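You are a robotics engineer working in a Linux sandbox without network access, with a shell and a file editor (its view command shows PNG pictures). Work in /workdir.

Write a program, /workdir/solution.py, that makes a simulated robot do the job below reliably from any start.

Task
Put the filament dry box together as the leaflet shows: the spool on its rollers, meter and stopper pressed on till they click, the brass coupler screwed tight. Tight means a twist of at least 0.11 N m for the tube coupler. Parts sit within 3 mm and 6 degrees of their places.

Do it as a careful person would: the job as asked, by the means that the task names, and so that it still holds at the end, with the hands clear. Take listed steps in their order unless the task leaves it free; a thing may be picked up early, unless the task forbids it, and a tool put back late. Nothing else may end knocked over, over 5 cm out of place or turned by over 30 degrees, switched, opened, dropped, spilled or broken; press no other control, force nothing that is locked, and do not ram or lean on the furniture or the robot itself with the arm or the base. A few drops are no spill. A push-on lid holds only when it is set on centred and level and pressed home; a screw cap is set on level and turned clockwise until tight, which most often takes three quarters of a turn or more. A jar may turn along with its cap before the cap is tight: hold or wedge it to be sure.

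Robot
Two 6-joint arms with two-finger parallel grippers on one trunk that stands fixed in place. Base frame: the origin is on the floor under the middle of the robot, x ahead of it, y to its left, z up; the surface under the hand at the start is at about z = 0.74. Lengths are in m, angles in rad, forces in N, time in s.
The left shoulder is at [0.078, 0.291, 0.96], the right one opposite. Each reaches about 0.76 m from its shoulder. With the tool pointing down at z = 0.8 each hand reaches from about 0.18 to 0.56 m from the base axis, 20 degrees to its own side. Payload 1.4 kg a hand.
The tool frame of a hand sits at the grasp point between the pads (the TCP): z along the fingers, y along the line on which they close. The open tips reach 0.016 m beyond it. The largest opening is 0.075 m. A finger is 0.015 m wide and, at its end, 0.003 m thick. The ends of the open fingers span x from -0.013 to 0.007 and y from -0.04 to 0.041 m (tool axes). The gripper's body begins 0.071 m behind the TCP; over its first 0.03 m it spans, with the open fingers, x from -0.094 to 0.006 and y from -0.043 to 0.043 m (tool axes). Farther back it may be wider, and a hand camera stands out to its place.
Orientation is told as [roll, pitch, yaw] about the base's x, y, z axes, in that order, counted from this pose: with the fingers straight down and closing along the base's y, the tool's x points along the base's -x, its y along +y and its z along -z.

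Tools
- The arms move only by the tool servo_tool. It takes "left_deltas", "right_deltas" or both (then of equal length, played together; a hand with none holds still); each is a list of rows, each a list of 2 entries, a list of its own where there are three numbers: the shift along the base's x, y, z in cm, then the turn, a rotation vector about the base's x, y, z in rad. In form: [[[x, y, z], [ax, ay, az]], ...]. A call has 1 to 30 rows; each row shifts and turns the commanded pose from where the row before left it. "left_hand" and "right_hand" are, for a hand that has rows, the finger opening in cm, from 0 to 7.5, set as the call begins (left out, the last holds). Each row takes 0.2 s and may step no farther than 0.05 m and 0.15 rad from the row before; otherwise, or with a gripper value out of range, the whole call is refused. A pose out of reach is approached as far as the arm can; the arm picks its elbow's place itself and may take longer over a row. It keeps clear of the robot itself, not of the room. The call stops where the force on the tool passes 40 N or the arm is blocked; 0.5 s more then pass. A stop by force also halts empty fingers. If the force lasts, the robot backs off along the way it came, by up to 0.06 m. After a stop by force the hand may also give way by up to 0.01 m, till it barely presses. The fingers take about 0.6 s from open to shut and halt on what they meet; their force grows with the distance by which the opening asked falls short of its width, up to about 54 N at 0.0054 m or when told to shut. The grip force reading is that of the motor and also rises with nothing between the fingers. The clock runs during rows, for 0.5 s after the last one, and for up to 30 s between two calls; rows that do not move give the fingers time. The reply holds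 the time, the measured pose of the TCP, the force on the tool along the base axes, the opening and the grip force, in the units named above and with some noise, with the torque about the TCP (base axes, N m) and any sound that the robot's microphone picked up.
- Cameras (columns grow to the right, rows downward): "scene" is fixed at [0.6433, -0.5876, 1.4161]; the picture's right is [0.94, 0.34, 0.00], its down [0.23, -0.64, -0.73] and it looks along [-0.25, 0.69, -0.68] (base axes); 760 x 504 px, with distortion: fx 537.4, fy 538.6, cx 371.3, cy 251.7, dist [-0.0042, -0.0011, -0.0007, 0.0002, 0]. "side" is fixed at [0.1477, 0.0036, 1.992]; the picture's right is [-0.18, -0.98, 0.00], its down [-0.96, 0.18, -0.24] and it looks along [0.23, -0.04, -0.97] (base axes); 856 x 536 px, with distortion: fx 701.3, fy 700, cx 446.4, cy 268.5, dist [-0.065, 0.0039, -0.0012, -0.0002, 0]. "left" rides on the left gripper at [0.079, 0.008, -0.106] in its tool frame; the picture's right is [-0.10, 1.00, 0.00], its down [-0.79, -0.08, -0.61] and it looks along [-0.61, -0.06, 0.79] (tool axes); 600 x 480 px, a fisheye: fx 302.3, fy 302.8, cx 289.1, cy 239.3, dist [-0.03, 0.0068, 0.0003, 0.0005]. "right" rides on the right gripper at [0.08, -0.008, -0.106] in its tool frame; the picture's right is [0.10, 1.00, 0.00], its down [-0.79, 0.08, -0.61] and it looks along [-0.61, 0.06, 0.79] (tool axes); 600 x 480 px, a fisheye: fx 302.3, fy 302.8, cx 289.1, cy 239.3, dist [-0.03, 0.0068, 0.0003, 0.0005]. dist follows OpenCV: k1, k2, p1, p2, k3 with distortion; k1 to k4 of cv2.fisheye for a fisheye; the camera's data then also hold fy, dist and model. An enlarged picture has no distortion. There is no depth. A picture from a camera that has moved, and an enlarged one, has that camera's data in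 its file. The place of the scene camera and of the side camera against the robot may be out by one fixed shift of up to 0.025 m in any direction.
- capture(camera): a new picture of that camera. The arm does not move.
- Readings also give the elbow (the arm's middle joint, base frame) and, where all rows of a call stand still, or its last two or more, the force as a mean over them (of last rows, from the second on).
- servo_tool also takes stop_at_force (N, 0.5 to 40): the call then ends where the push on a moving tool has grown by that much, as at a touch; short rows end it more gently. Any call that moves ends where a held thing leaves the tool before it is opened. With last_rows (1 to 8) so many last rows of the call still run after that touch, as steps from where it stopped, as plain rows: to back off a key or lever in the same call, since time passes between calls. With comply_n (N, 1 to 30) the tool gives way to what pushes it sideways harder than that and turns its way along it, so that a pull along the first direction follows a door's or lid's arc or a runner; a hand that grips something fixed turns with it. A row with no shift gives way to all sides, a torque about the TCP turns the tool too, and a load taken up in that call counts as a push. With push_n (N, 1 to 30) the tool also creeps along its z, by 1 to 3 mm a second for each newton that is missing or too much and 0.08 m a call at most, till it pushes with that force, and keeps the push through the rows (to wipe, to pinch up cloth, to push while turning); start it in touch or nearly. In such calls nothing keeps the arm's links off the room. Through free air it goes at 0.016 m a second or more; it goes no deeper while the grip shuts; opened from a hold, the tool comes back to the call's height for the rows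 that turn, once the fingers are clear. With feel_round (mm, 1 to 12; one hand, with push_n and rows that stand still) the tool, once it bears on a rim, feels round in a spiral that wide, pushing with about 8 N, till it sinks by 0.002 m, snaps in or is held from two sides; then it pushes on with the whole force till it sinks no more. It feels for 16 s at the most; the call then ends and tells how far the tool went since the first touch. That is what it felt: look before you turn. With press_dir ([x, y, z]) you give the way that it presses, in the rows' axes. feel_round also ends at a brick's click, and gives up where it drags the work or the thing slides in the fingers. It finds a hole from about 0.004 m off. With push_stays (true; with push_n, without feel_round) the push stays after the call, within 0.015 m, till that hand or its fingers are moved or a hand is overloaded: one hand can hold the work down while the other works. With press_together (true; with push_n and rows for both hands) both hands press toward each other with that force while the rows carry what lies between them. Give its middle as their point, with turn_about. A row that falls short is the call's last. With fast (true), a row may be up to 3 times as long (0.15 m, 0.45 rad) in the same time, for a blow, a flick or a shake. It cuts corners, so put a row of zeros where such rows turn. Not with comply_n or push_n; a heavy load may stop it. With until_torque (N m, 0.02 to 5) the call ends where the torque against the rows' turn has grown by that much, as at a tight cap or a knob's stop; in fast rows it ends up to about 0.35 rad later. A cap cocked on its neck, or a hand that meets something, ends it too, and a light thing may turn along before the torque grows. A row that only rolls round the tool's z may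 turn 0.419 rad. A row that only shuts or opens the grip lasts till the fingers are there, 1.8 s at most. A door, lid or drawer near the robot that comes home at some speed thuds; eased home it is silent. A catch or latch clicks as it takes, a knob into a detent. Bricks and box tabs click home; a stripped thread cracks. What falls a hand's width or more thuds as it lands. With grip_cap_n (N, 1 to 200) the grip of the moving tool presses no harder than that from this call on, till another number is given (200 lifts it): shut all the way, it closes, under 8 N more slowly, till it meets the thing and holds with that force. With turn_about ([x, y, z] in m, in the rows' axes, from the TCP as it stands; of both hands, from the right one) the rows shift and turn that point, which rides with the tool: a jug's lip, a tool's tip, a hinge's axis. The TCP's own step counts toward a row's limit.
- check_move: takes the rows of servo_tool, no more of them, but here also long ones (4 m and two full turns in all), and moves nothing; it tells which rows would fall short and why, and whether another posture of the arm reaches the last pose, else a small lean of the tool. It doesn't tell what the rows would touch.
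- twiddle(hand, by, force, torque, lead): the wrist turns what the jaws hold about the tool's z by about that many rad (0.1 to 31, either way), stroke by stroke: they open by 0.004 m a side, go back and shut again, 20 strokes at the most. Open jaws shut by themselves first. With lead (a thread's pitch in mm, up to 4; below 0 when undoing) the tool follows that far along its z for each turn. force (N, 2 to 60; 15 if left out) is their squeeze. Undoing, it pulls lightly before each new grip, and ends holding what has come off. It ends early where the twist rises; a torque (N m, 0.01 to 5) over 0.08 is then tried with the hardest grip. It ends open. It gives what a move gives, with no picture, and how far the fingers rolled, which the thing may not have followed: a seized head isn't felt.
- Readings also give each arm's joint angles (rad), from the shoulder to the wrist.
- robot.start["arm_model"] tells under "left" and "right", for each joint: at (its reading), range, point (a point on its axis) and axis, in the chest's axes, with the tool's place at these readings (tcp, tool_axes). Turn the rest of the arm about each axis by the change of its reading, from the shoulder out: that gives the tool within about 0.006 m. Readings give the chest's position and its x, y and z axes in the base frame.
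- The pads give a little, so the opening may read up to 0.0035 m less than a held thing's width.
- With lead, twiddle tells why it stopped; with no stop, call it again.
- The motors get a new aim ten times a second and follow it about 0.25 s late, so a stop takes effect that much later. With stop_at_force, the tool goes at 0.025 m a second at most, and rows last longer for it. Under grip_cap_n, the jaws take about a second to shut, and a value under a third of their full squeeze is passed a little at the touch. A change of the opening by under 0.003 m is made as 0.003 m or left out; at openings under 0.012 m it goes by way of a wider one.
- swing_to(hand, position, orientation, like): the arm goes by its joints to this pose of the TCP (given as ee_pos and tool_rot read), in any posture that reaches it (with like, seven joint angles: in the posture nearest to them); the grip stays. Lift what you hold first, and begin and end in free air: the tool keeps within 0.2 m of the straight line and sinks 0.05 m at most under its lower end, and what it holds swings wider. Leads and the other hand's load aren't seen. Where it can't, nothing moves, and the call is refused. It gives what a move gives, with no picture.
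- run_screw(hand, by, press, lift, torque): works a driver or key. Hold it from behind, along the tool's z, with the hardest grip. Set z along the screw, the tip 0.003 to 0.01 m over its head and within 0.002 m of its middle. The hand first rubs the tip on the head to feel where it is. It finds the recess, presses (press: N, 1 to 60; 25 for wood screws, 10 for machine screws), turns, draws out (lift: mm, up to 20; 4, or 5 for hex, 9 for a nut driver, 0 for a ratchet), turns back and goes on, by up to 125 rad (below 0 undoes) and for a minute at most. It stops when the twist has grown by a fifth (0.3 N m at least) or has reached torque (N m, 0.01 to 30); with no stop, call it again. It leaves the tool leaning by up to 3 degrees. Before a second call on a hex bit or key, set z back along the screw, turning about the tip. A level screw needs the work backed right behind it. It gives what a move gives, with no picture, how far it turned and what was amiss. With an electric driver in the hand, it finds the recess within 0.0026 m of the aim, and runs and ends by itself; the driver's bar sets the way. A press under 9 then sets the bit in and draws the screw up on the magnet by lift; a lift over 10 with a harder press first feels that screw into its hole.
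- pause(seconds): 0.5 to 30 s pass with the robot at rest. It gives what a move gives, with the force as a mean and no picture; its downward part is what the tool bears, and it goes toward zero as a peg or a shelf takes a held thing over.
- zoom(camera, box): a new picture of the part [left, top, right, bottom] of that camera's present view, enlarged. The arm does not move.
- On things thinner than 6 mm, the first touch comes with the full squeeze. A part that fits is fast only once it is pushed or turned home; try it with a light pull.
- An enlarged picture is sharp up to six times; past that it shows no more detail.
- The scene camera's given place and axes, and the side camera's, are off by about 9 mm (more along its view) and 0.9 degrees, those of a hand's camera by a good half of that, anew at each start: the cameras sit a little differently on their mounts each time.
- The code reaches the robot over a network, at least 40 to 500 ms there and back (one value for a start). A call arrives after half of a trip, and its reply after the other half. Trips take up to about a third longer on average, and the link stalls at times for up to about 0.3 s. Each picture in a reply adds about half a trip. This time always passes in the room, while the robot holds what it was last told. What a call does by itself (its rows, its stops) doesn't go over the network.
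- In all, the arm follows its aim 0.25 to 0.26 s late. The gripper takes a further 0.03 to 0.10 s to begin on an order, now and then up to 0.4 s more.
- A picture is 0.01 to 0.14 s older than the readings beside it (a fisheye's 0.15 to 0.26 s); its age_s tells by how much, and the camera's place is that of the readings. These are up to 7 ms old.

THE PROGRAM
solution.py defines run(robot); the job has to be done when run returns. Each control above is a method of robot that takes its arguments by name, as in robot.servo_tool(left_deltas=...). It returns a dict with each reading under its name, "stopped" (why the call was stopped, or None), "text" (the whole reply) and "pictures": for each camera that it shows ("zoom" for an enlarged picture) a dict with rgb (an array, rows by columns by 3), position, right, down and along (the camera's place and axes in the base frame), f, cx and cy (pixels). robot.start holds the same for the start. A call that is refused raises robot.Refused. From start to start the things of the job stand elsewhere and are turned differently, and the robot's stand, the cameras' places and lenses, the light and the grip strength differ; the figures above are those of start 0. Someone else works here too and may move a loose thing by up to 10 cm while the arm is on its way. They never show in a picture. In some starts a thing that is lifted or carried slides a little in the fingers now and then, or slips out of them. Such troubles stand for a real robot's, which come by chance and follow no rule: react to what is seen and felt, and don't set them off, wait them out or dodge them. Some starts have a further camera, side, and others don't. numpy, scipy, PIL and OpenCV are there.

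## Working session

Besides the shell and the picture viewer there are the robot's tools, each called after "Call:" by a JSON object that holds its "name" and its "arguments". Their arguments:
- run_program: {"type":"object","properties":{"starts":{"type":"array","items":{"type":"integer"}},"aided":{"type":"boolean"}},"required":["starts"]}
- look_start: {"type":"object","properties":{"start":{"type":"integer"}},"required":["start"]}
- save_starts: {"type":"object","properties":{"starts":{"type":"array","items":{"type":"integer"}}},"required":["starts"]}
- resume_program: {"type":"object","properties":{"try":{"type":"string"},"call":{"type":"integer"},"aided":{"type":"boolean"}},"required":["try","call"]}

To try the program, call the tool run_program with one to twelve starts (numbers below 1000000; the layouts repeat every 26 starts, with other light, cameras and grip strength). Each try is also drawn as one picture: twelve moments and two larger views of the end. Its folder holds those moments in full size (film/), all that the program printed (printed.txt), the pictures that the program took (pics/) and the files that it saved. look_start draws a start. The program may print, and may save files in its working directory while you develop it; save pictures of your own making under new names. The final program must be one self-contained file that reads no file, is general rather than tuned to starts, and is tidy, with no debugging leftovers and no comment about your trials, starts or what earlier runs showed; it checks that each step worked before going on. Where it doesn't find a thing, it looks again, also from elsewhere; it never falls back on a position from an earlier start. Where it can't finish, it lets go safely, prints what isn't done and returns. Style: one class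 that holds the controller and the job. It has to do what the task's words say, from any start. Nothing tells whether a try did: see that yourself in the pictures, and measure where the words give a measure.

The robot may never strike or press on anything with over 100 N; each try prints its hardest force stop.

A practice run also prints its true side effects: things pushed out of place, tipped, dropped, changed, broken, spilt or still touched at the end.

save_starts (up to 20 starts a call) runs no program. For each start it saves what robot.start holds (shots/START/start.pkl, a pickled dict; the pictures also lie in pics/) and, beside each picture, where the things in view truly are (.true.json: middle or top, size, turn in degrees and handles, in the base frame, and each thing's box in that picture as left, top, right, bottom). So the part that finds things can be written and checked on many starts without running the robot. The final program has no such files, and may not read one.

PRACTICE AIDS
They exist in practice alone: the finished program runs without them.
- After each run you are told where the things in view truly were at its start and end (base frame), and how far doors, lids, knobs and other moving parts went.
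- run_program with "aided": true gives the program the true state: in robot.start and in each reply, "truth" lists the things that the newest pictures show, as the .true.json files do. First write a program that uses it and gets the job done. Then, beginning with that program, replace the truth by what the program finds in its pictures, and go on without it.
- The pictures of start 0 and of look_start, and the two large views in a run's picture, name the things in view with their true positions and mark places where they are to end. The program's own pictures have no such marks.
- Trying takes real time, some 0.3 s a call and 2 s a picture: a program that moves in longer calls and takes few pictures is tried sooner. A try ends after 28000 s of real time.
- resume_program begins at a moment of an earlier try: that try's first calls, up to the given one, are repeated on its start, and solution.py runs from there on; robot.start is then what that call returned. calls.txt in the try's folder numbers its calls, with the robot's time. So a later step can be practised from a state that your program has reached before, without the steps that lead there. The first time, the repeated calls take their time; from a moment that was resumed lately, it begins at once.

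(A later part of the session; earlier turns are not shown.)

```bash
cd /workdir && cat src/g_control.py
```

```text
# ---------------------------------------------------------------- the robot and its job

OPEN = 0.075
STRIDE = np.array([0.07, 0.07, 0.08, 0.1, 0.1, 0.13])      # joint travel in one row
PADDING = 0.015                                            # clearance kept on the way
STANDOFF = 0.045                                           # from here the fingers come straight in on a part
LIFT = 0.03                                                # a part is raised this far before it is carried off
SPARE = 0.02                                               # the fingers open this much wider than a part
STROKE = 22                                                # steps of ten degrees in a full stroke of the wrist
ATTEMPTS = 10                                              # for each part
HARD_TO_TURN = 2.5                                         # cost of screwing that is worth turning the hood round for
DETOUR = 2.0                                               # cost of putting a part down on its way
OFF_LEVEL = 0.005                                          # how far a level thing may seem to lean
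ASTRAY = (0.019, 0.09)                                     # a hand that stays so far from its aim has met something
ASKEW = 8 * DEG                                            # a part that is put aside this much off its stand rights itself
FAR_SWIVELS = (0.35, -0.35, 0.7, -0.7, 1.05, -1.05)        # a part that isn't found in the fingers is looked for at these angles
HOVER = 0.003                                              # a part is last lined up this far over the rim of its seat
HANDY = list(itertools.product([0.36], (-0.15, 0, 0.15)))                      # near these places parts are put aside
ALL_OVER = list(itertools.product((0.28, 0.42), np.arange(-0.4, 0.3, 0.1)))    # and near these if that is of no use


class Trouble(Exception):
    """A step that can't be done as things stand."""


class Bump(Trouble):
    """A touch where none was expected."""


class NoWay(Trouble):
    """A place that an arm can't get to."""


def new_thing(name, frame):
    """carrier: the thing in whose seat it sits; fast: whether it is snapped or screwed home; turned: how far, so far."""
    return Record(name=name, kind=KINDS[name.split()[0]], pose=frame, carrier=None, fast=False, turned=0.0)


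def is_home(thing):
    return thing.carrier is not None and (thing.fast or thing.kind.name not in FASTENED)


def is_bound(thing):
    """Whether a part can't have shifted on its carrier."""
    return thing.fast or thing.turned > 0.3


def is_level(thing):
    return thing.name == "base" or thing.name == "hood" and thing.carrier is not None and thing.pose[2, 2] > np.cos(3 * DEG)


def unseat(thing):
    thing.carrier, thing.fast, thing.turned = None, False, 0.0


def top_of(thing):
    return carry(thing.pose, Z * thing.kind.shape.high[2])


def cheapest(plans):
    return min(plans, key=lambda plan: plan.cost, default=Record(cost=np.inf))


def rides_on(thing, carrier):
    return thing.carrier is not None and (thing.carrier is carrier or rides_on(thing.carrier, carrier))


class DryBoxJob:
    def __init__(self, robot):
        self.robot = robot
        self.random = np.random.default_rng(0)
        self.heard = ""
        self.arms = [self.new_arm(name, side) for name, side in (("left", 1), ("right", -1))]
        self.things, self.lost, self.board = {}, [], None
        self.unseen = UNSEEN
        self.sightings, self.views = [], []
        self.read(robot.start)

    # ------------------------------------------------------------ moving

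    def new_arm(self, name, side):
        start = self.robot.start
        points, picture = start["arm_model"][name]["point"], start["pictures"][name]
        foot = shift(np.add(start["chest position"], [*points[0][:2], points[1][2]]))
        tool = self.reported_tool(start, name)
        mount = inverse(tool) @ lens_pose(picture)
        return Record(name=name, side=side, foot=foot, errors=np.zeros(len(ERROR_SPREAD)), held=None,
                      command=solve_joints(inverse(foot) @ tool), play=FRICTION_LAG.copy(),
                      sense=np.zeros(6), load=0.0, engaged=False, adrift=False, mishaps=[],
                      lens={key: picture[key] for key in ("f", "fy", "cx", "cy", "dist", "model")},
                      size=np.array(picture["rgb"].shape[1::-1]), reported_mount=mount, mount=mount, tones=[])

    @staticmethod
    def reported_tool(reply, name):
        rotation = Rotation.from_euler("xyz", reply[name + "_tool_rot"]).as_matrix() @ np.diag([-1, 1, -1])
        return pose(rotation, reply[name + "_ee_pos"])

    def read(self, reply):
        self.reply = reply
        self.heard += reply.get("text", "")
        for arm in self.arms:
            arm.reading = solve_joints(inverse(arm.foot) @ self.reported_tool(reply, arm.name))
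            arm.joints = arm.reading - BACKLASH * np.tanh((arm.command - arm.reading) / 0.003)
            if arm.held is not None:
                arm.held.pose = true_tool(arm) @ arm.grasp
            arm.opening = reply[arm.name + "_opening"]
            arm.force = np.array(reply.get(arm.name + "_mean force", reply[arm.name + "_ft_force"]))
            arm.torque = np.array(reply[arm.name + "_wrist_torque"])

    def send(self, arm, commands, **options):
        """Play joint commands as rows of the servo."""
        rows, last = [], link_frames(arm.command)[-1]
        for command, tool in zip(commands, link_frames(np.array(commands))[-1]):
            step, last = between(last, tool), tool
            parts = int(max(length(step[:3]) / 0.048, length(step[3:]) / 0.145)) + 1
            rows += [(command, [list(step[:3] * 100 / parts), list(step[3:] / parts)])] * parts
        for k in range(0, len(rows), 30):
            try:
                reply = self.robot.servo_tool(**{arm.name + "_deltas": [row for _, row in rows[k:k + 30]]}, **options)
            except self.robot.Refused as refusal:
                raise NoWay(f"a move of the {arm.name} arm was refused ({refusal})") from refusal
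            arm.command = rows[k:k + 30][-1][0]
            self.read(reply)
            stopped = reply["stopped"] or ("out of reach" if "out of reach" in reply["text"] else "")
            if stopped:
                for each in self.arms:
                    each.adrift = True
                self.regain(arm)
            if arm.held is not None and arm.opening < arm.width - 4 * MM:
                thing, arm.held, arm.load = arm.held, None, 0.0
                raise self.missing(thing, "slipped out of the fingers")
            if stopped:
                arm.engaged = True
                raise Bump(f"the {arm.name} arm was stopped ({stopped})")

    def missing(self, thing, how="is not where it was"):
        """Note that a thing has to be looked for, after what it is bound to; returns the trouble to raise."""
        self.lost += [thing.carrier] * is_bound(thing) + [thing]
        return Trouble(f"the {thing.name} {how}")

    def regain(self, arm):
        """After a stop the servo's aim is unknown: set it anew to where the arm stands."""
        arm.command, arm.sense, arm.adrift = arm.reading, np.zeros(6), False
        with contextlib.suppress(self.robot.Refused):
            self.read(self.robot.swing_to(hand=arm.name, position=self.reply[arm.name + "_ee_pos"],
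                                          orientation=self.reply[arm.name + "_tool_rot"],
                                          like=self.reply[arm.name + "_joint angles"]))

    @staticmethod
    def give(arm, joints, point, force):
        """How far the joints' aim has to lead them for the tool to exert a force at a point of its frame."""
        return tool_slopes(arm, joints, carry(true_tool(arm, joints), point))[:3].T @ force / STIFFNESS

    def slack(self, arm, joints):
        """The lead of the joints' aim at which they bear the load and their friction is idle."""
        if arm.held is None:
            return np.zeros(6)
        return self.give(arm, joints, carry(arm.grasp, arm.held.kind.shape.centre), Z * arm.load)

    def drive(self, arm, path, fine=False, free=True, **options):
        """Take the links along a path of joint angles, leading each joint by its friction lag.

        On a fine move a joint that keeps its direction keeps its lag. In free air the lag that is left at the end
        refines what is known of the friction.
        """
        path = np.array(path)
        moving = np.abs(path - arm.joints).max(0) > (1e-4 if fine else 0.002)
        commands, before, lag, earlier = [arm.command], arm.joints, arm.command - arm.joints, arm.sense
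        for joints in path:
            arm.sense = np.where(moving & (np.abs(joints - before) > 1e-5), np.sign(joints - before), arm.sense)
            lead = np.where(fine & (arm.sense == earlier), lag, self.slack(arm, joints) + friction_lag(arm, joints))
            commands.append(np.where(moving, joints + lead, commands[-1]))
            before = joints
        self.send(arm, commands[1:] + commands[-1:] * 2, **options)
        astray, strain = (length(between(true_tool(arm), true_tool(arm, aim)).reshape(2, 3)) / ASTRAY
                          for aim in (before, arm.command - self.slack(arm, before)))
        if free and astray.max() > 1 and strain.max() > 0.7:
            self.regain(arm)
            arm.engaged = True
            raise Bump(f"the {arm.name} hand met something")
        if free and not fine:
            arm.play = arm.play + 0.2 * np.clip(before - arm.joints, -0.01, 0.01) * moving * arm.sense

    def glide(self, arm, goal, pace=0.012, **options):
        """Take the tool to a pose along a straight line, by so many metres a row."""
        start = true_tool(arm)
        step = between(start, goal)
        count = int(max(length(step[:3]), length(step[3:]) * 0.2) / pace) + 1
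        path = joints_for(arm, np.array([nudged(start, step * k / count) for k in range(count + 1)]))
        if joint_room(path[1:]).min() < np.clip(joint_room(path[0]), -0.02, 0.005):
            raise NoWay(f"the {arm.name} arm doesn't reach there")
        self.drive(arm, path[1:] - path[0] + arm.joints, **options)

    def settle(self, arm, goal, point=PAD, within=(0.7 * MM, 2 * MM, 0.03), tries=6, fall=Z):
        """Bring a point of the tool to its place at a goal, within a level, a vertical and an angular tolerance.

        The level error is what would be left at the goal's height, going there along fall. Every joint that moves
        adds scatter, the more if it turns back, so only those move that are worth it. Returns whether any did.
        """
        weigh = np.eye(6)
        weigh[:2, 2] = -fall[:2] / fall[2]
        weigh /= np.repeat(within, [2, 1, 3])[:, None]
        for done in range(tries):
            tool = true_tool(arm)
            error = weigh @ np.r_[carry(goal, point) - carry(tool, point), between(tool, goal)[3:]]
            slopes = weigh @ tool_slopes(arm, arm.joints, carry(tool, point))
            options = []
            for chosen in itertools.product((0, 1), repeat=6):
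                used = slopes * chosen
                step = np.linalg.solve(used.T @ used + np.eye(6) * 400, used.T @ error)
                scatter = np.where(step * arm.sense > 0, 0.0012, 0.0028) * length(used.T)
                options.append((length(np.r_[error - used @ step, scatter]), step))
            step = min(options, key=lambda option: option[0])[1]
            if length(error) < 1 or not step.any():
                return done > 0
            self.drive(arm, [arm.joints + step], fine=True)
        return True

    def relax(self, arm):
        """Take the strain out of an arm that touches something."""
        arm.sense = np.zeros(6)
        self.send(arm, [arm.joints + self.slack(arm, arm.joints)] * 2)

    def grip(self, arm, opening, **options):
        self.send(arm, [arm.command], **{arm.name + "_hand": min(opening, OPEN) * 100}, **options)

    def obstacles(self, *excepted):
        solids = FURNITURE + self.unseen + (placed(self.board.kind.solids, self.board.pose) if self.board else [])
        sought = self.lost[:1] if self.unseen else []
        for thing in self.things.values():
            if all(thing is not other for other in [*excepted, *sought, *(arm.held for arm in self.arms)]):
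                solids = solids + placed(thing.kind.solids, thing.pose)
        return solids

    def balls_of(self, arm, opening=None):
        """The hand and what it holds, as balls in the tool frame."""
        balls = hand_balls(arm.opening if opening is None else opening)
        if arm.held is None:
            return balls
        load = arm.held.kind.balls
        return np.r_[balls, np.c_[carry(arm.grasp, load[:, :3]), load[:, 3]]]

    def route(self, arm, goal, balls):
        """Joint waypoints of a short clear way to a goal; a part is carried low and level."""
        def clear(origins, targets):
            path = origins[:, None] + (targets - origins)[:, None] * np.linspace(0, 1, 15)[1:, None]
            gone = [np.abs(path - end).max(-1) for end in (start, goal)]
            needed = np.minimum(padding, np.minimum(ends[0] + 0.06 * gone[0], ends[1] + 0.06 * gone[1]) - MM)
            return (arm_clearance(arm, path.reshape(-1, 6), balls, solids).reshape(needed.shape) >= needed).all(1)

        def passable(way):
            marks = np.concatenate([way[:1]] + [strides(a, b, 0.5) for a, b in zip(way, way[1:])])
            return clear(marks[:-1], marks[1:]).all()

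        def cost(way):
            rows = (np.abs(np.diff(way, axis=0)) / STRIDE).max(1).sum() + len(way)
            if arm.held is None:
                return rows
            tools = true_tool(arm, np.r_[way, np.add(way[1:], way[:-1]) / 2])
            tilt = length(tools[:, None, 2, :3] - tools[[0, len(way) - 1], 2, :3]).min(1).max()
            return rows + 100 * tools[:, 2, 3].max() + 400 * arm.held.kind.size * tilt

        if joint_room(goal) < 0:
            raise NoWay(f"the {arm.name} arm doesn't reach there")
        solids, start = self.obstacles(), arm.joints
        ends = arm_clearance(arm, np.array([start, goal]), balls, solids)
        for padding in (PADDING, PADDING, 0.7 * PADDING, 0.7 * PADDING):
            if passable([start, goal]):
                return [goal]
            first, last = (self.raised_from(arm, end, balls, solids, clear) for end in (start, goal))
            ways = sorted([[start, a, goal] for a in (*first, *last)] + [[start, a, b, goal] for a in first for b in last], key=cost)
            for way in ways[:40] + ways[40::len(ways) // 120 + 1]:
                if passable(way):
                    return way[1:]
        raise NoWay(f"no clear way for the {arm.name} arm")

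    def raised_from(self, arm, end, balls, solids, clear):
        """Postures above a posture that can be reached from it in one clear move."""
        tool = true_tool(arm, end)
        heights = self.random.uniform(0.01, max(0.05, 1.12 - tool[2, 3]), 300)
        steps = self.random.normal(size=(300, 6)) * heights[:, None] * [0.35, 0.35, 0, 1, 1, 1] + heights[:, None] * np.r_[Z, 0, 0, 0]
        steps[::2, 3:5] *= 0.2
        joints = joints_for(arm, np.array([nudged(tool, step) for step in steps]))
        joints = joints[joint_room(joints) > 0.06][:80]
        joints = joints[arm_clearance(arm, joints, balls, solids) > PADDING][:30]
        return joints[clear(np.tile(end, (len(joints), 1)), joints)] if len(joints) else joints

    def travel(self, arm, goal, opening=None):
        """Go to a posture by a clear way, easing in and out of each leg."""
        if arm.adrift:
            self.regain(arm)
        way = [arm.joints] + self.route(arm, goal, self.balls_of(arm, max(arm.opening, opening or 0)))
        path = []
        for start, end in zip(way, way[1:]):
            count = int(1.3 * (np.abs(end - start) / STRIDE).max()) + 2
            shares = np.arange(1, count + 1) / count
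            path += list(start + (end - start) * (shares - 0.6 * np.sin(2 * np.pi * shares) / (2 * np.pi))[:, None])
        self.drive(arm, path, **({} if opening is None else {arm.name + "_hand": opening * 100}))

    def park(self, arm):
        tool = standing([0.25, 0.5 * arm.side, 0.985], arm.side * 45 * DEG) @ spin(Y * np.pi)
        goal = joints_for(arm, tool)
        if np.abs(goal - arm.joints).max() > 0.15:
            self.travel(arm, goal)

    def nearest_first(self, frame):
        return sorted(self.arms, key=lambda arm: -arm.side * frame[1, 3])

    def choose(self, arm):
        """Make room for one arm to work."""
        self.park(self.arms[arm is self.arms[0]])

    # ------------------------------------------------------------ looking

    def picture(self, arm, box=None):
        """A view from a hand's camera, whole or enlarged."""
        reply = self.robot.capture(camera=arm.name) if box is None else self.robot.zoom(camera=arm.name, box=box)
        picture = reply["pictures"][arm.name if box is None else "zoom"]
        tone = wood_tone(picture["rgb"]) if box is None or not arm.tones else None
        if tone is not None and self.board is None:
            arm.tones.append(tone)
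        lens = arm.lens if box is None else {key: picture[key] for key in ("f", "cx", "cy")}
        return self.posed(Record(rgb=picture["rgb"], lens=lens, arm=arm, joints=arm.joints, opening=arm.opening))

    @staticmethod
    def posed(view):
        """The view with its camera's pose and colour balance as they are known by now."""
        tool = true_tool(view.arm, view.joints)
        view.pose, view.blurs, view.open = tool @ view.arm.mount, {}, None
        view.blockers = [(fingers_shape(round(view.opening, 3)), tool), (PALM, tool), (STAND, np.eye(4))]
        view.tone = np.median(view.arm.tones or [np.full(3, 5.1)], 0).astype(np.float32)
        return view

    def look_at(self, arm, point, radius):
        """An enlarged view of the ball around a point."""
        local = carry(inverse(true_tool(arm) @ arm.mount), point)
        half = np.clip(arm.lens["f"] * np.arcsin(min(1, radius / length(local))), 50, 200)
        middle = np.clip(project(arm.lens, local), half, arm.size - half)
        return self.picture(arm, [int(value) for value in np.r_[middle - half, middle + half]])

    def sight_fingers(self, arm, views):
        """Find how the camera really sits on the hand from pictures of the open fingers; returns how well they show it."""
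        for view in views:
            view.pose, view.blockers = arm.reported_mount, [(PALM, np.eye(4))]
        starts = block((-6, 0, 6), (-6, 0, 6), (-12, 0, 12)) * MM @ arm.reported_mount[:3, :3].T
        found = max((fit(fingers_shape(OPEN), shift(start), views, [0.006] * 6, (8, 5, 3, 2, 1, 0.7), 300, np.eye(4))
                     for start in starts), key=lambda each: each.support)
        found = fit(fingers_shape(OPEN), found.pose, views, [0.006] * 6, (2, 1, 0.7), prior=np.eye(4))
        arm.mount = inverse(found.pose) @ arm.reported_mount
        return found.support
```

```bash
cd /workdir && cat src/d_arms.py
```

```text
# ---------------------------------------------------------------- kinematics

# Joint axes and their offsets from the joint before: swivel, shoulder, elbow, wrist pitch, wrist side, roll.
LINKS = ((Z, (0, 0, 0)), (Y, (0.02, 0, 0)), (Y, (0, 0, 0.264)), (Y, (-0.06, 0, 0.245)), (-X, (0, 0, 0.074)), (Z, (0, 0, 0)))
TOOL_OFFSET = np.array([0.044, 0, 0.1663])
UPPER_ARM, FOREARM, ELBOW_CRANK = 0.264, np.hypot(0.245, 0.06), np.arctan2(0.06, 0.245)
JOINT_LOW = np.array([-2.2, -1.0, ELBOW_CRANK + 0.25, -1.535, -1.535, -2.059])
JOINT_HIGH = np.array([2.2, 2.05, 2.9, 1.535, 1.535, 2.059])
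FRICTION_LAG = np.array([8, 22, 14, 13, 16, 14]) * 1e-3      # how far a joint trails its command
STIFFNESS = np.array([80, 80, 80, 12, 10, 10])               # N m per rad
BACKLASH = np.array([3.3, 0, 0, 0, 2.1, 1.5]) * 1e-3
# Expected size of an arm's errors: joint zeros, sag, the foot's pose, the tool's pose.
ERROR_SPREAD = np.repeat([0.03, 0.04, 0.007, 0.012, 0.002, 0.005], [6, 4, 3, 3, 3, 3])


def link_frames(joints):
    """Frames of the six links and of the tool, relative to the arm's foot; joints may be a stack."""
    frames = [np.eye(4)]
    for k, (axis, offset) in enumerate(LINKS):
        frames.append(frames[-1] @ shift(offset) @ spins(axis, joints[..., k]))
    return frames[1:] + [frames[-1] @ shift(TOOL_OFFSET)]


def solve_joints(tool):
    """Joint angles for tool poses relative to the arm's foot (nan where out of reach)."""
    x, z = tool[..., :3, 0], tool[..., :3, 2]
    wrist = tool[..., :3, 3] - TOOL_OFFSET[0] * x - TOOL_OFFSET[2] * z
    swivel = np.arctan2(wrist[..., 1], wrist[..., 0])
    level = np.swapaxes(spins(Z, swivel)[..., :3, :3], -1, -2)
    x, z, wrist = (np.moveaxis((level @ v[..., None])[..., 0], -1, 0) for v in (x, z, wrist))
    pitch, side = np.arctan2(z[0], z[2]) % (2 * np.pi), np.arcsin(np.clip(z[1], -1, 1))
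    out = wrist[0] - LINKS[1][1][0] - LINKS[4][1][2] * np.sin(pitch)
    up = wrist[2] - LINKS[4][1][2] * np.cos(pitch)
    cosine = (out ** 2 + up ** 2 - UPPER_ARM ** 2 - FOREARM ** 2) / (2 * UPPER_ARM * FOREARM)
    bend = np.where(np.abs(cosine) < 1, np.arccos(np.clip(cosine, -1, 1)), np.nan)
    shoulder = np.arctan2(out, up) - np.arctan2(FOREARM * np.sin(bend), UPPER_ARM + FOREARM * np.cos(bend))
    roll = np.arctan2(x[1] * np.cos(side) - (x[0] * np.sin(pitch) + x[2] * np.cos(pitch)) * np.sin(side),
                      x[0] * np.cos(pitch) - x[2] * np.sin(pitch))
    elbow = bend + ELBOW_CRANK
    return np.stack([swivel, shoulder, elbow, pitch - shoulder - elbow, side, roll], -1)


def gravity_levers(joints):
    """How far the arm reaches out from the shoulder, from the elbow and from the wrist."""
    slopes = np.cumsum(joints[..., 1:4], -1) - [0, ELBOW_CRANK, 0]
    return np.cumsum((np.sin(slopes) * [UPPER_ARM, FOREARM, 0.14])[..., ::-1], -1)[..., ::-1]


def joint_errors(errors, joints):
    """How far the links stand from their readings: zero offsets, and sag in proportion to gravity's lever."""
    sideways = -0.07 * np.sin(joints[..., 4:5]) * np.cos(joints[..., 1:4].sum(-1, keepdims=True))
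    still = np.zeros_like(sideways)
    return errors[:6] + np.concatenate([still, errors[6:9] * gravity_levers(joints), -errors[9] * sideways, still], -1)


def friction_lag(arm, joints):
    """How far the joints trail their command the way that they last moved; the shoulder the more, the more it bears."""
    shares, lever = arm.sense.copy(), gravity_levers(joints)[0]
    shares[1] = shares[1] * (0.17 + 2.4 * lever) + 0.08 - 0.63 * lever
    return shares * arm.play


def true_frames(arm, joints, errors=None):
    """Where the links and the tool of an arm really are, by its calibration."""
    errors = arm.errors if errors is None else errors
    frames = [nudged(arm.foot, errors[10:16]) @ f for f in link_frames(joints + joint_errors(errors, joints))]
    return frames[:-1] + [frames[-1] @ nudged(np.eye(4), errors[16:])]


def true_tool(arm, joints=None):
    return true_frames(arm, arm.joints if joints is None else joints)[-1]


def joints_for(arm, tool):
    """The joint angles at which the tool really has the given poses."""
    ideal = solve_joints(inverse(nudged(arm.foot, arm.errors[10:16])) @ tool @ inverse(nudged(np.eye(4), arm.errors[16:])))
    return ideal - joint_errors(arm.errors, ideal - arm.errors[:6])


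def joint_room(joints):
    """Distance from the nearest joint limit, negative where a pose is out of reach."""
    return np.nan_to_num(np.minimum(joints - JOINT_LOW, JOINT_HIGH - joints).min(-1), nan=-1)


def tool_slopes(arm, joints, point):
    """Motion of a point that rides with the tool, and the tool's turn, per joint angle."""
    frames = true_frames(arm, joints)
    axes = [frame[:3, :3] @ axis for frame, (axis, _) in zip(frames, LINKS)]
    return np.array([np.r_[np.cross(axis, point - frame[:3, 3]), axis] for frame, axis in zip(frames, axes)]).T


def calibrate(arms, sightings, landmark):
    """Errors of the arms, and the pose of a landmark, that best explain how the hand cameras saw it."""
    size = len(ERROR_SPREAD)
    state = np.concatenate([arm.errors for arm in arms] + [np.zeros(6)])
    level = between(landmark, standing([*landmark[:2, 3], BOARD], heading(landmark)))
    expected = np.r_[np.zeros(size * len(arms)), level]
    spread = np.concatenate([ERROR_SPREAD] * len(arms) + [[1, 1, 0.003, 0.012, 0.012, 1]])

    def gaps(values):
        place, result = nudged(landmark, values[-6:]), np.zeros((len(sightings), 6))
        for k, arm in enumerate(arms):
            own = [i for i, s in enumerate(sightings) if s.arm is arm]
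            if own:
                tools = true_frames(arm, np.array([sightings[i].joints for i in own]), values[k * size:(k + 1) * size])[-1]
                seen = tools @ arm.mount @ np.array([sightings[i].from_camera for i in own])
                result[own] = np.c_[seen[:, :3, 3] - place[:3, 3], turn_of(seen @ inverse(place))]
        return result / np.repeat([0.0009, 0.004], 3)

    for _ in range(4):
        now = gaps(state)
        weight = np.repeat(1 / (1 + (now ** 2).sum(1) / (4 * np.median((now ** 2).sum(1)) + 12)), 6)
        slopes = np.stack([(gaps(state + 1e-6 * e) - now).ravel() for e in np.eye(len(state))], 1) / 1e-6
        state = state - np.linalg.solve(slopes.T @ (slopes * weight[:, None]) + np.diag(spread ** -2),
                                        slopes.T @ (now.ravel() * weight) + (state - expected) / spread ** 2)
    return [state[k * size:(k + 1) * size] for k in range(len(arms))], nudged(landmark, state[-6:])


# ---------------------------------------------------------------- clearance

FAR = 0.03              # clearances beyond this are not told apart
BODY_MARGIN = 0.009     # what the robot keeps between an arm and its body
FOREARM_BALLS = np.array([(-0.06, 0, 0.1), (-0.06, 0, 0.17), (-0.06, 0, 0.245)])
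WRIST_BALLS = np.array([(0, 0, 0.04), (-0.06, 0, 0.074)])


def box(frame, half_sizes):
    return Record(frame=frame, half=np.array(half_sizes, float), round=False)


def drum(frame, radius, half_height):
    return Record(frame=frame, half=np.array([radius, radius, half_height], float), round=True)


def upright_box(x, y, z):
    """A box from three (low, high) pairs in mm."""
    limits = np.array([x, y, z]) * MM
    return box(shift(limits.mean(1)), np.diff(limits)[:, 0] / 2)


def upright_drum(radius, z, centre=(0, 0)):
    return drum(shift(np.array([*centre, np.mean(z)]) * MM), radius * MM, (z[1] - z[0]) / 2 * MM)


# The robot's stand, its mast, and the feet of the arms with their plates.
BODY = [upright_box((-100, 160), (-420, 420), (790, 855)), upright_drum(45, (850, 1600), (-30, 0)),
        *[upright_drum(65, (850, 1050), (60, y)) for y in (-300, 300)],
        *[upright_box((-100, 80), (y - 105, y + 105), (850, 878)) for y in (-300, 300)]]


def placed(solids, frame):
    return [Record(frame=frame @ solid.frame, half=solid.half, round=solid.round) for solid in solids]


def distance_to(solid, points):
    """Signed distance from points to a box or drum."""
    local = carry(inverse(solid.frame), points)
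    if solid.round:
        beyond = np.stack([length(local[..., :2]), np.abs(local[..., 2])], -1) - solid.half[1:]
    else:
        beyond = np.abs(local) - solid.half
    return length(np.maximum(beyond, 0)) + np.minimum(beyond.max(-1), 0)


def clearance(balls, radii, solids):
    """For each set of balls (sets, balls, 3), the least gap to the solids."""
    gaps = np.full(balls.shape[:2], FAR)
    x, y, z = (np.ascontiguousarray(balls[..., k]) for k in range(3))
    for solid in solids:
        centre, extent = solid.frame[:3, 3], np.abs(solid.frame[:3, :3]) @ solid.half + FAR
        near = np.nonzero((np.abs(z - centre[2]) < extent[2] + radii) & (np.abs(x - centre[0]) < extent[0] + radii)
                          & (np.abs(y - centre[1]) < extent[1] + radii))
        gaps[near] = np.minimum(gaps[near], distance_to(solid, balls[near]) - radii[near[1]])
    return gaps.min(1)


def in_sight(eyes, points, solids):
    """Whether the lines from eyes to points pass the solids' bounding boxes."""
    free = np.ones(np.broadcast(eyes, points).shape[:-1], bool)
    for solid in solids:
        start, end = carry(inverse(solid.frame), eyes), carry(inverse(solid.frame), points)
        planes = np.array([(side * solid.half - start) / (end - start + 1e-9) for side in (-1, 1)])
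        free &= np.maximum(planes.min(0).max(-1), 0) > np.minimum(planes.max(0).min(-1), 1)
    return free


def hand_balls(opening):
    """Balls (x, y, z, radius) in the tool frame that fill the hand; the farther from the tips, the more padded."""
    balls = [(90, 0, -132, 30)] + [(x, 0, -122, 14) for x in (0, 20, 40, 60)] + [(-44, 0, z, 38) for z in (-105, -135, -165)]
    balls += [(x, y, -76, 18) for x in (-84, -57, -31, -4) for y in (-40, -13, 13, 40)]
    for z, back, thickness, count in ((14.5, -5.5, 3, 3), (9, -10, 4, 4), (2, -17, 5, 4), (-6, -24, 7, 4), (-16, -34, 10, 4),
                                      (-28, -53, 15, 4), (-40, -78, 21, 5), (-55, -97, 29, 5)):
        radius = thickness / 2
        balls += [(x, side * (opening / 2 / MM + radius), z, radius + max(0, -z) / 20)
                  for x in np.linspace(back + radius, 6.5 - radius, count) for side in (-1, 1)]
    return np.array(balls) * MM


def arm_clearance(arm, joints, balls, solids):
    """Least gap between the solids and an arm whose tool carries the given balls, for a stack of joint angles.

    The robot keeps clear of its own body by its readings, so that has to be allowed for as well.
    """
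    def gaps(errors, solids):
        frames = true_frames(arm, joints, errors)
        centres = np.concatenate([carry_each(frames[-1], balls[:, :3]), carry_each(frames[2], FOREARM_BALLS),
                                  carry_each(frames[3], WRIST_BALLS)], 1)
        return clearance(centres, np.r_[balls[:, 3], [0.05] * 5], solids)

    return np.minimum(gaps(arm.errors, solids), gaps(0 * arm.errors, BODY) - BODY_MARGIN)


def strides(start, end, size):
    """Evenly spaced joint angles from just after start to end, no joint moving by more than size at a time."""
    count = max(1, int(np.ceil(np.abs(end - start).max() / size)))
    return start + (end - start) * (np.arange(1, count + 1) / count)[:, None]
```

```bash
cd /workdir && cat src/h_survey.py
```

```text
    def others(self, *things):
        """The shapes and poses of all things but some."""
        return [(other.kind.shape, other.pose) for other in self.things.values() if all(other is not thing for thing in things)]

    def move(self, thing, motion):
        """Note that a thing has moved, and so the parts that sit on it."""
        for each in self.things.values():
            if each is thing or rides_on(each, thing):
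                each.pose = nudged(np.eye(4), between(np.eye(4), motion @ each.pose))

    def shift_to(self, thing, frame):
        """Note a new pose of a thing. A seated hood takes the base along."""
        if thing.name == "hood" and thing.carrier:
            self.move(thing.carrier, footprint(frame) @ inverse(footprint(thing.pose)))
        self.move(thing, frame @ inverse(thing.pose))

    def close_up(self, arm, thing, margin=0.012):
        model = thing.kind.shape
        return self.look_at(arm, carry(thing.pose, model.centre), 0.42 * length(model.high - model.low) + margin)

    def best_fit(self, thing, view, start, likely, possible, steps, reach, enough):
        """Fit a thing's shape to a view. While its support is not enough, it is also tried from some steps away,
        and such a fit is taken if it explains clearly more of the picture.

        likely and possible are the errors of the pose to start from, each as six columns of small motions.
        """
        attempt = functools.partial(fit, thing.kind.shape, views=[view], count=int(400 + 5000 * thing.kind.size), others=self.others(thing))
        best = attempt(start, spread=likely @ likely.T, reaches=[each for each in (6, 4, 3, 2, 1, 0.7, 0.5) if each <= reach])
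        to_beat = 1.15 * best.explained + 0.006
        for step in steps:
            if best.support < enough and best.seen > GLIMPSE:
                other = attempt(nudged(start, step), spread=possible @ possible.T, reaches=(reach + 4, 4, 2, 1, 0.7, 0.5))
                merit = other.explained / (1 + 1.5 * length(between(start, other.pose)[3:]))
                if merit > to_beat and other.seen > GLIMPSE:
                    best, to_beat = other, merit
        return best

    def refit(self, thing, view, spread=(0.003, 0.04), least=SURE):
        """Refine a thing's pose from one view; returns False if the view shows that it is not there."""
        start, likely, possible = thing.pose, np.repeat(spread, 3), np.repeat((0.005, min(0.1, 0.006 / thing.kind.size)), 3)
        if is_level(thing):
            start = standing(top_of(thing), heading(start)) @ shift(-Z * thing.kind.shape.high[2])
            likely[3:5] = possible[3:5] = OFF_LEVEL
        steps = np.c_[1.6 * ring(8), self.random.normal(size=(8, 4)) * [0.4, 1, 1, 1]] * possible
        if thing.name == "hood" and thing.carrier is None:      # its long edges fit wherever it lies along them
            steps = np.r_[np.outer([-0.03, -0.015, 0.015, 0.03], np.r_[start[:3, 0], 0, 0, 0]), steps]
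        found = self.best_fit(thing, view, start, np.diag(likely), np.diag(possible), steps, 6, CLEAR)
        if found.support >= least:
            self.shift_to(thing, found.pose)
        return found.support >= least or found.seen <= GLIMPSE

    def track(self, carrier, view):
        """Refit a thing that should have stayed in its place and may be largely hidden."""
        return self.refit(carrier, view, (0.002, 0.01), 0.7 * SURE)

    # ------------------------------------------------------------ finding things

    def viewpoints(self, arm, points, distances, count=2500):
        """Random free postures in which the hand's camera looks down at one of the points, with the camera's poses."""
        draw = self.random.uniform
        targets = points[self.random.integers(len(points), size=count)]
        bearing = np.arctan2(targets[:, 1] - arm.foot[1, 3], targets[:, 0] - arm.foot[0, 3])
        tools = (spins(Z, bearing) @ spins(Y, draw(-0.8, 0.3, count)) @ spins(X, draw(-0.4, 0.4, count))
                 @ spins(Z, draw(-1.9, 1.9, count)) @ spin(Y * np.pi))
        rays = sight_lines(arm.lens, draw((0.3, 0.15), (0.7, 0.4), (count, 2)) * arm.size) * draw(*distances, (count, 1))
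        tools[:, :3, 3] = targets - (tools[:, :3, :3] @ carry(arm.mount, rays)[..., None])[..., 0]
        joints = joints_for(arm, tools)
        good = (joint_room(joints) > 0.07) & (joints[:, 2] > 0.85) & (tools[:, 2, 3] > 0.83)
        good[good] = arm_clearance(arm, joints[good], self.balls_of(arm, OPEN), self.obstacles()) > PADDING
        return joints[good], tools[good] @ arm.mount

    def sight_quality(self, arm, cameras, points):
        """For each camera pose, how well it shows each point: 0 if hidden, 1 from straight above at 0.3 m."""
        pixels = np.clip(project(arm.lens, carry_each(np.linalg.inv(cameras), points)), 0, arm.size - 1).astype(int)
        solids = [solid for solid in self.obstacles() if all(solid is not space for space in self.unseen)]
        offsets = cameras[:, None, :3, 3] - points
        steep = unit(offsets)[..., 2]
        return (arm.sight[pixels[..., 1], pixels[..., 0]] * in_sight(cameras[:, None, :3, 3], points, solids)
                * (steep > 0.6) * steep * 0.3 / length(offsets))

    def vantage(self, arm, spots, wanted, distances, bonus=None):
        """Go where the hand's camera best shows the wanted spots; returns how much each is wanted after that."""
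        joints, cameras = self.viewpoints(arm, spots[wanted > 0.3 * np.median(wanted)], distances)
        quality = self.sight_quality(arm, cameras, spots)
        gain = quality @ wanted
        gain = gain / max(gain.max(initial=0), 1e-9) - 0.1 * np.abs(joints - arm.joints).max(1)
        for best in np.argsort(-gain - (bonus(joints, cameras) if bonus else 0))[:5]:
            with contextlib.suppress(NoWay):
                self.travel(arm, joints[best], OPEN)
                return wanted * (1 - 0.6 * np.minimum(quality[best], 1))
        raise NoWay(f"no place for the {arm.name} hand to look from")

    def survey(self):
        """Look over the table with both hands, learn the arms' errors from the base, and find the things.

        Parts that are not found for sure are noted as lost.
        """
        spots, wanted = spots_in(np.array([[0.19, -0.55], [0.7, 0.41]]), 0.05), 1.0
        for arm in self.arms[::-1]:
            self.choose(arm)
            arm.sight = cv2.erode(open_sight(self.picture(arm)), np.ones((25, 25)), borderValue=0)
            own_side, own_fingers, support = np.where(spots[:, 1] * arm.side > -0.17, 1, 0.05), [], 0
            for step in range(12):
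                known = [s.joints for s in self.sightings if s.arm is arm]
                if len(known) >= 6 and step >= 7:
                    break
                bonus = functools.partial(self.new_look_at_base, arm, known) if len(known) < 6 else None
                wanted = self.vantage(arm, spots, wanted * own_side, (0.33, 0.47), bonus) / own_side
                if step < 2 or step < 5 and support < CLEAR:
                    own_fingers.append(self.look_at(arm, true_tool(arm)[:3, 3], 0.05))
                    support = self.sight_fingers(arm, own_fingers)
                self.views.append(self.picture(arm))
                self.sight_base(self.views[-1])
                self.views[-1].blurs.clear()
            self.park(arm)
            self.views = [self.posed(view) for view in self.views]
            sure = self.identify("hood")
        doubtful = ["hood"] * (not sure) + [name for name in SEARCH_ORDER if not self.identify(name) and name in PARTS]
        if "base" not in self.things or "board" not in self.things:
            raise Trouble("the base and its board were not found")
        self.board, self.unseen, self.views = self.things.pop("board"), [], []
        self.lost = [self.things.setdefault(name, new_thing(name, shift(-Z) @ self.board.pose)) for name in doubtful]

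    def new_look_at_base(self, arm, known, joints, cameras):
        """What it is worth to see the base from postures unlike the known ones."""
        base = self.things.get("base")
        outline = carry(base.pose if base else standing([0.46, -0.04, BOARD]), block((-0.1, 0.1), (-0.05, 0.05), (0.031,)))
        novelty = np.min([length((joints - q) * [2, 1, 1, 1, 2, 0.6]) for q in known] + [np.full(len(joints), 1.5)], 0)
        return self.sight_quality(arm, cameras, outline).all(1) * (0.3 + 0.5 * novelty)

    def identify(self, name):
        """Take the best candidate in the survey's views for a thing; returns whether it is a good one."""
        kind = KINDS[name.split()[0]]
        self.things.pop(name, None)
        found = candidates(kind, self.views, WORK_AREA, [TABLE + 0.003 * (kind.size < LARGE)], self.things.values())
        if found:
            self.things[name] = new_thing(name, found[0].pose)
            self.orient(self.things[name], self.views)
        return bool(found) and found[0].score > 0.7 * LIKELY

    def orient(self, thing, views):
        """Tell how a part lies that looks much the same in several ways."""
        if thing.name not in ("hood", *FASTENED) or thing.carrier and thing.name != "hood":
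            return
        views = best_views(views, carry(thing.pose, thing.kind.core), self.others(thing), 5)
        attempt = functools.partial(fit, thing.kind.shape, views=views, spread=np.repeat([0.002, 0.002 / thing.kind.size], 3),
                                    reaches=(5, 3, 2, 1), count=int(150 + 4000 * thing.kind.size), others=self.others(thing))
        if thing.name in FASTENED:
            rests = [standing(thing.pose[:3, 3], yaw * DEG) @ tilt for tilt, yaws in thing.kind.rests for yaw in yaws]
            best = max(map(attempt, rests), key=lambda found: found.explained)
            if best.explained > 1.1 * attempt(thing.pose).explained + 0.004:
                thing.pose = best.pose
        if thing.name in PRESSED:
            thing.pose = thing.pose @ spin(X * np.pi * is_upside_down(thing, views))
        if thing.name == "meter":
            face_up = thing.pose[2, 2] > 0.7
            thing.kind = KINDS["meter"] if face_up else UPSET_METER
            thing.pose = thing.pose @ spin(Z * np.pi * (face_up and reads_upside_down(thing.pose, views)))
        elif thing.name == "hood" and not any(other.carrier is thing for other in self.things.values()):
            if attempt(thing.pose @ spin(Z * np.pi)).explained > 1.06 * attempt(thing.pose).explained:
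                thing.pose = thing.pose @ spin(Z * np.pi)

    def examine(self, arm, thing):
        """Have a close look at a loose part; returns whether it lies the way that it was thought to."""
        view, before = self.close_up(arm, thing, 0.02), thing.pose
        if not self.refit(thing, view, (0.004, 0.08)):
            raise self.missing(thing)
        self.orient(thing, [view])
        return length(between(before, thing.pose)[3:]) < 30 * DEG

    def study(self, thing):
        """Look along a small part that lies on its side, to tell its ends apart."""
        def end_on(_, cameras):
            shown = self.sight_quality(arm, cameras, spots).all(1)
            return 3 * shown * np.abs(unit(cameras[:, :3, 3] - thing.pose[:3, 3]) @ thing.pose[:3, 2])

        spots = thing.pose[:3, 3] + block((-0.02, 0.02), (-0.02, 0.02), (0.014,))
        for arm in self.nearest_first(thing.pose):
            with contextlib.suppress(NoWay):
                self.choose(arm)
                self.vantage(arm, spots, np.ones(len(spots)), (0.16, 0.28), end_on)
                return self.examine(arm, thing)

    def find(self, thing):
        """Look for a thing that isn't where it was. A base is known by what is on it."""
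        hood, spool = self.things["hood"], self.things["spool"]
        if thing.name != "base":
            self.search_for(thing, KINDS["fallen hood"] if thing is hood and hood.carrier is None else thing.kind)
        elif length(hood.pose[:2, 3] - thing.pose[:2, 3]) < 0.04:
            beneath = inverse(footprint(hood.pose)) @ footprint(thing.pose)
            self.search_for(hood, hood.kind)
            self.move(thing, footprint(hood.pose) @ beneath @ inverse(footprint(thing.pose)))
        else:
            self.search_for(thing, KINDS["loaded base"] if spool.carrier else thing.kind)

    def search_for(self, thing, kind):
        """Look for a thing of some appearance: round its last place first, then all over the table.

        It may have pushed loose parts aside, so those that the views don't show in their places are looked for as well.
        """
        place, views = thing.pose[:3, 3], []
        for radius, count in ((0.14, 4), (0.24, 4), (1, 10)):
            area = np.clip([place[:2] - radius, place[:2] + radius], *WORK_AREA)
            spots = spots_in(area, min(radius / 4, 0.05))
            wanted = 1 / (0.5 + length(spots[:, :2] - place[:2]) / radius)
            self.unseen = [upright_box(*area.T / MM, (700, (BOARD + min(kind.size, 0.175)) / MM))]
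            for arm in self.nearest_first(thing.pose)[:1 if radius < 0.2 else 2]:
                self.choose(arm)
                for _ in range(count if radius < 0.2 else count // 2):
                    wanted = self.vantage(arm, spots, wanted, (0.22, 0.33) if radius < 0.2 else (0.3, 0.45))
                    views.append(self.picture(arm))
            strays = [other for other in self.things.values() if other is not thing and other.name in PARTS and other.name != "hood"
                      and other.carrier is None and is_gone(other, views, self.others(other, thing))]
            if self.spot(thing, kind, views, area, strays):
                for k, stray in enumerate(strays):
                    self.spot(stray, stray.kind, views, area, strays[k:])
                self.unseen = []
                return
        raise Trouble(f"the {thing.name} was not found")

    def spot(self, thing, kind, views, area, strays):
        """Take a thing's pose from views that show it in an area, on the table or on other things; returns whether they do."""
        known = [other for other in self.things.values()
                 if all(other is not each for each in (thing, *strays)) and not rides_on(other, thing)]
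        tops = [carry(other.pose, other.kind.shape.corners)[:, 2].max() for other in known if other.kind.name != "leaflet"
                and length(other.pose[:2, 3] - np.clip(other.pose[:2, 3], *area)) < other.kind.size / 2]
        for top in (0, max(tops, default=0))[:1 if thing.name == "base" else 2]:
            found = candidates(kind, views, area, np.arange(TABLE + 0.003, max(top + 0.005, BOARD), 2.5 * kind.voxel), known)
            found = list(filter(is_likely, found))
            if found:
                keeps_way = thing.name == "base" or thing.name == "hood" and thing.carrier is not None
                turned_round = keeps_way and found[0].pose[:3, 0] @ thing.pose[:3, 0] < 0
                self.shift_to(thing, found[0].pose @ spin(Z * np.pi * turned_round))
                self.orient(thing, views)
                return True
        return False

    def sight_base(self, view):
        """Use a view of the base, where it shows well, to refine the calibration."""
        base, arm = self.things.get("base"), view.arm
        guesses = [base.pose] if base else []
        if not any(s.arm is arm for s in self.sightings):
            guesses += [g.pose for g in distinct(search(KINDS["base"], [view], WORK_AREA, [BOARD]), 0.04, 0.3)[:3]]
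        fits = [fit(SHAPES["base"], guess, [view], [0.03] * 3 + [0.1] * 3, (25, 15, 8, 4, 2, 1, 1)) for guess in guesses]
        found = max(fits, key=lambda f: f.support, default=None)
        if found is None or found.support < 0.42 or found.seen < 0.2:
            return found
        if base is None:
            base = self.things["base"] = new_thing("base", found.pose)
        if found.pose[:3, 0] @ base.pose[:3, 0] < 0:
            found.pose = found.pose @ spin(Z * np.pi)
        self.sightings.append(Record(arm=arm, joints=view.joints, from_camera=inverse(view.pose) @ found.pose))
        errors, base.pose = calibrate(self.arms, self.sightings, base.pose)
        for each, values in zip(self.arms, errors):
            each.errors = values
        return found
```

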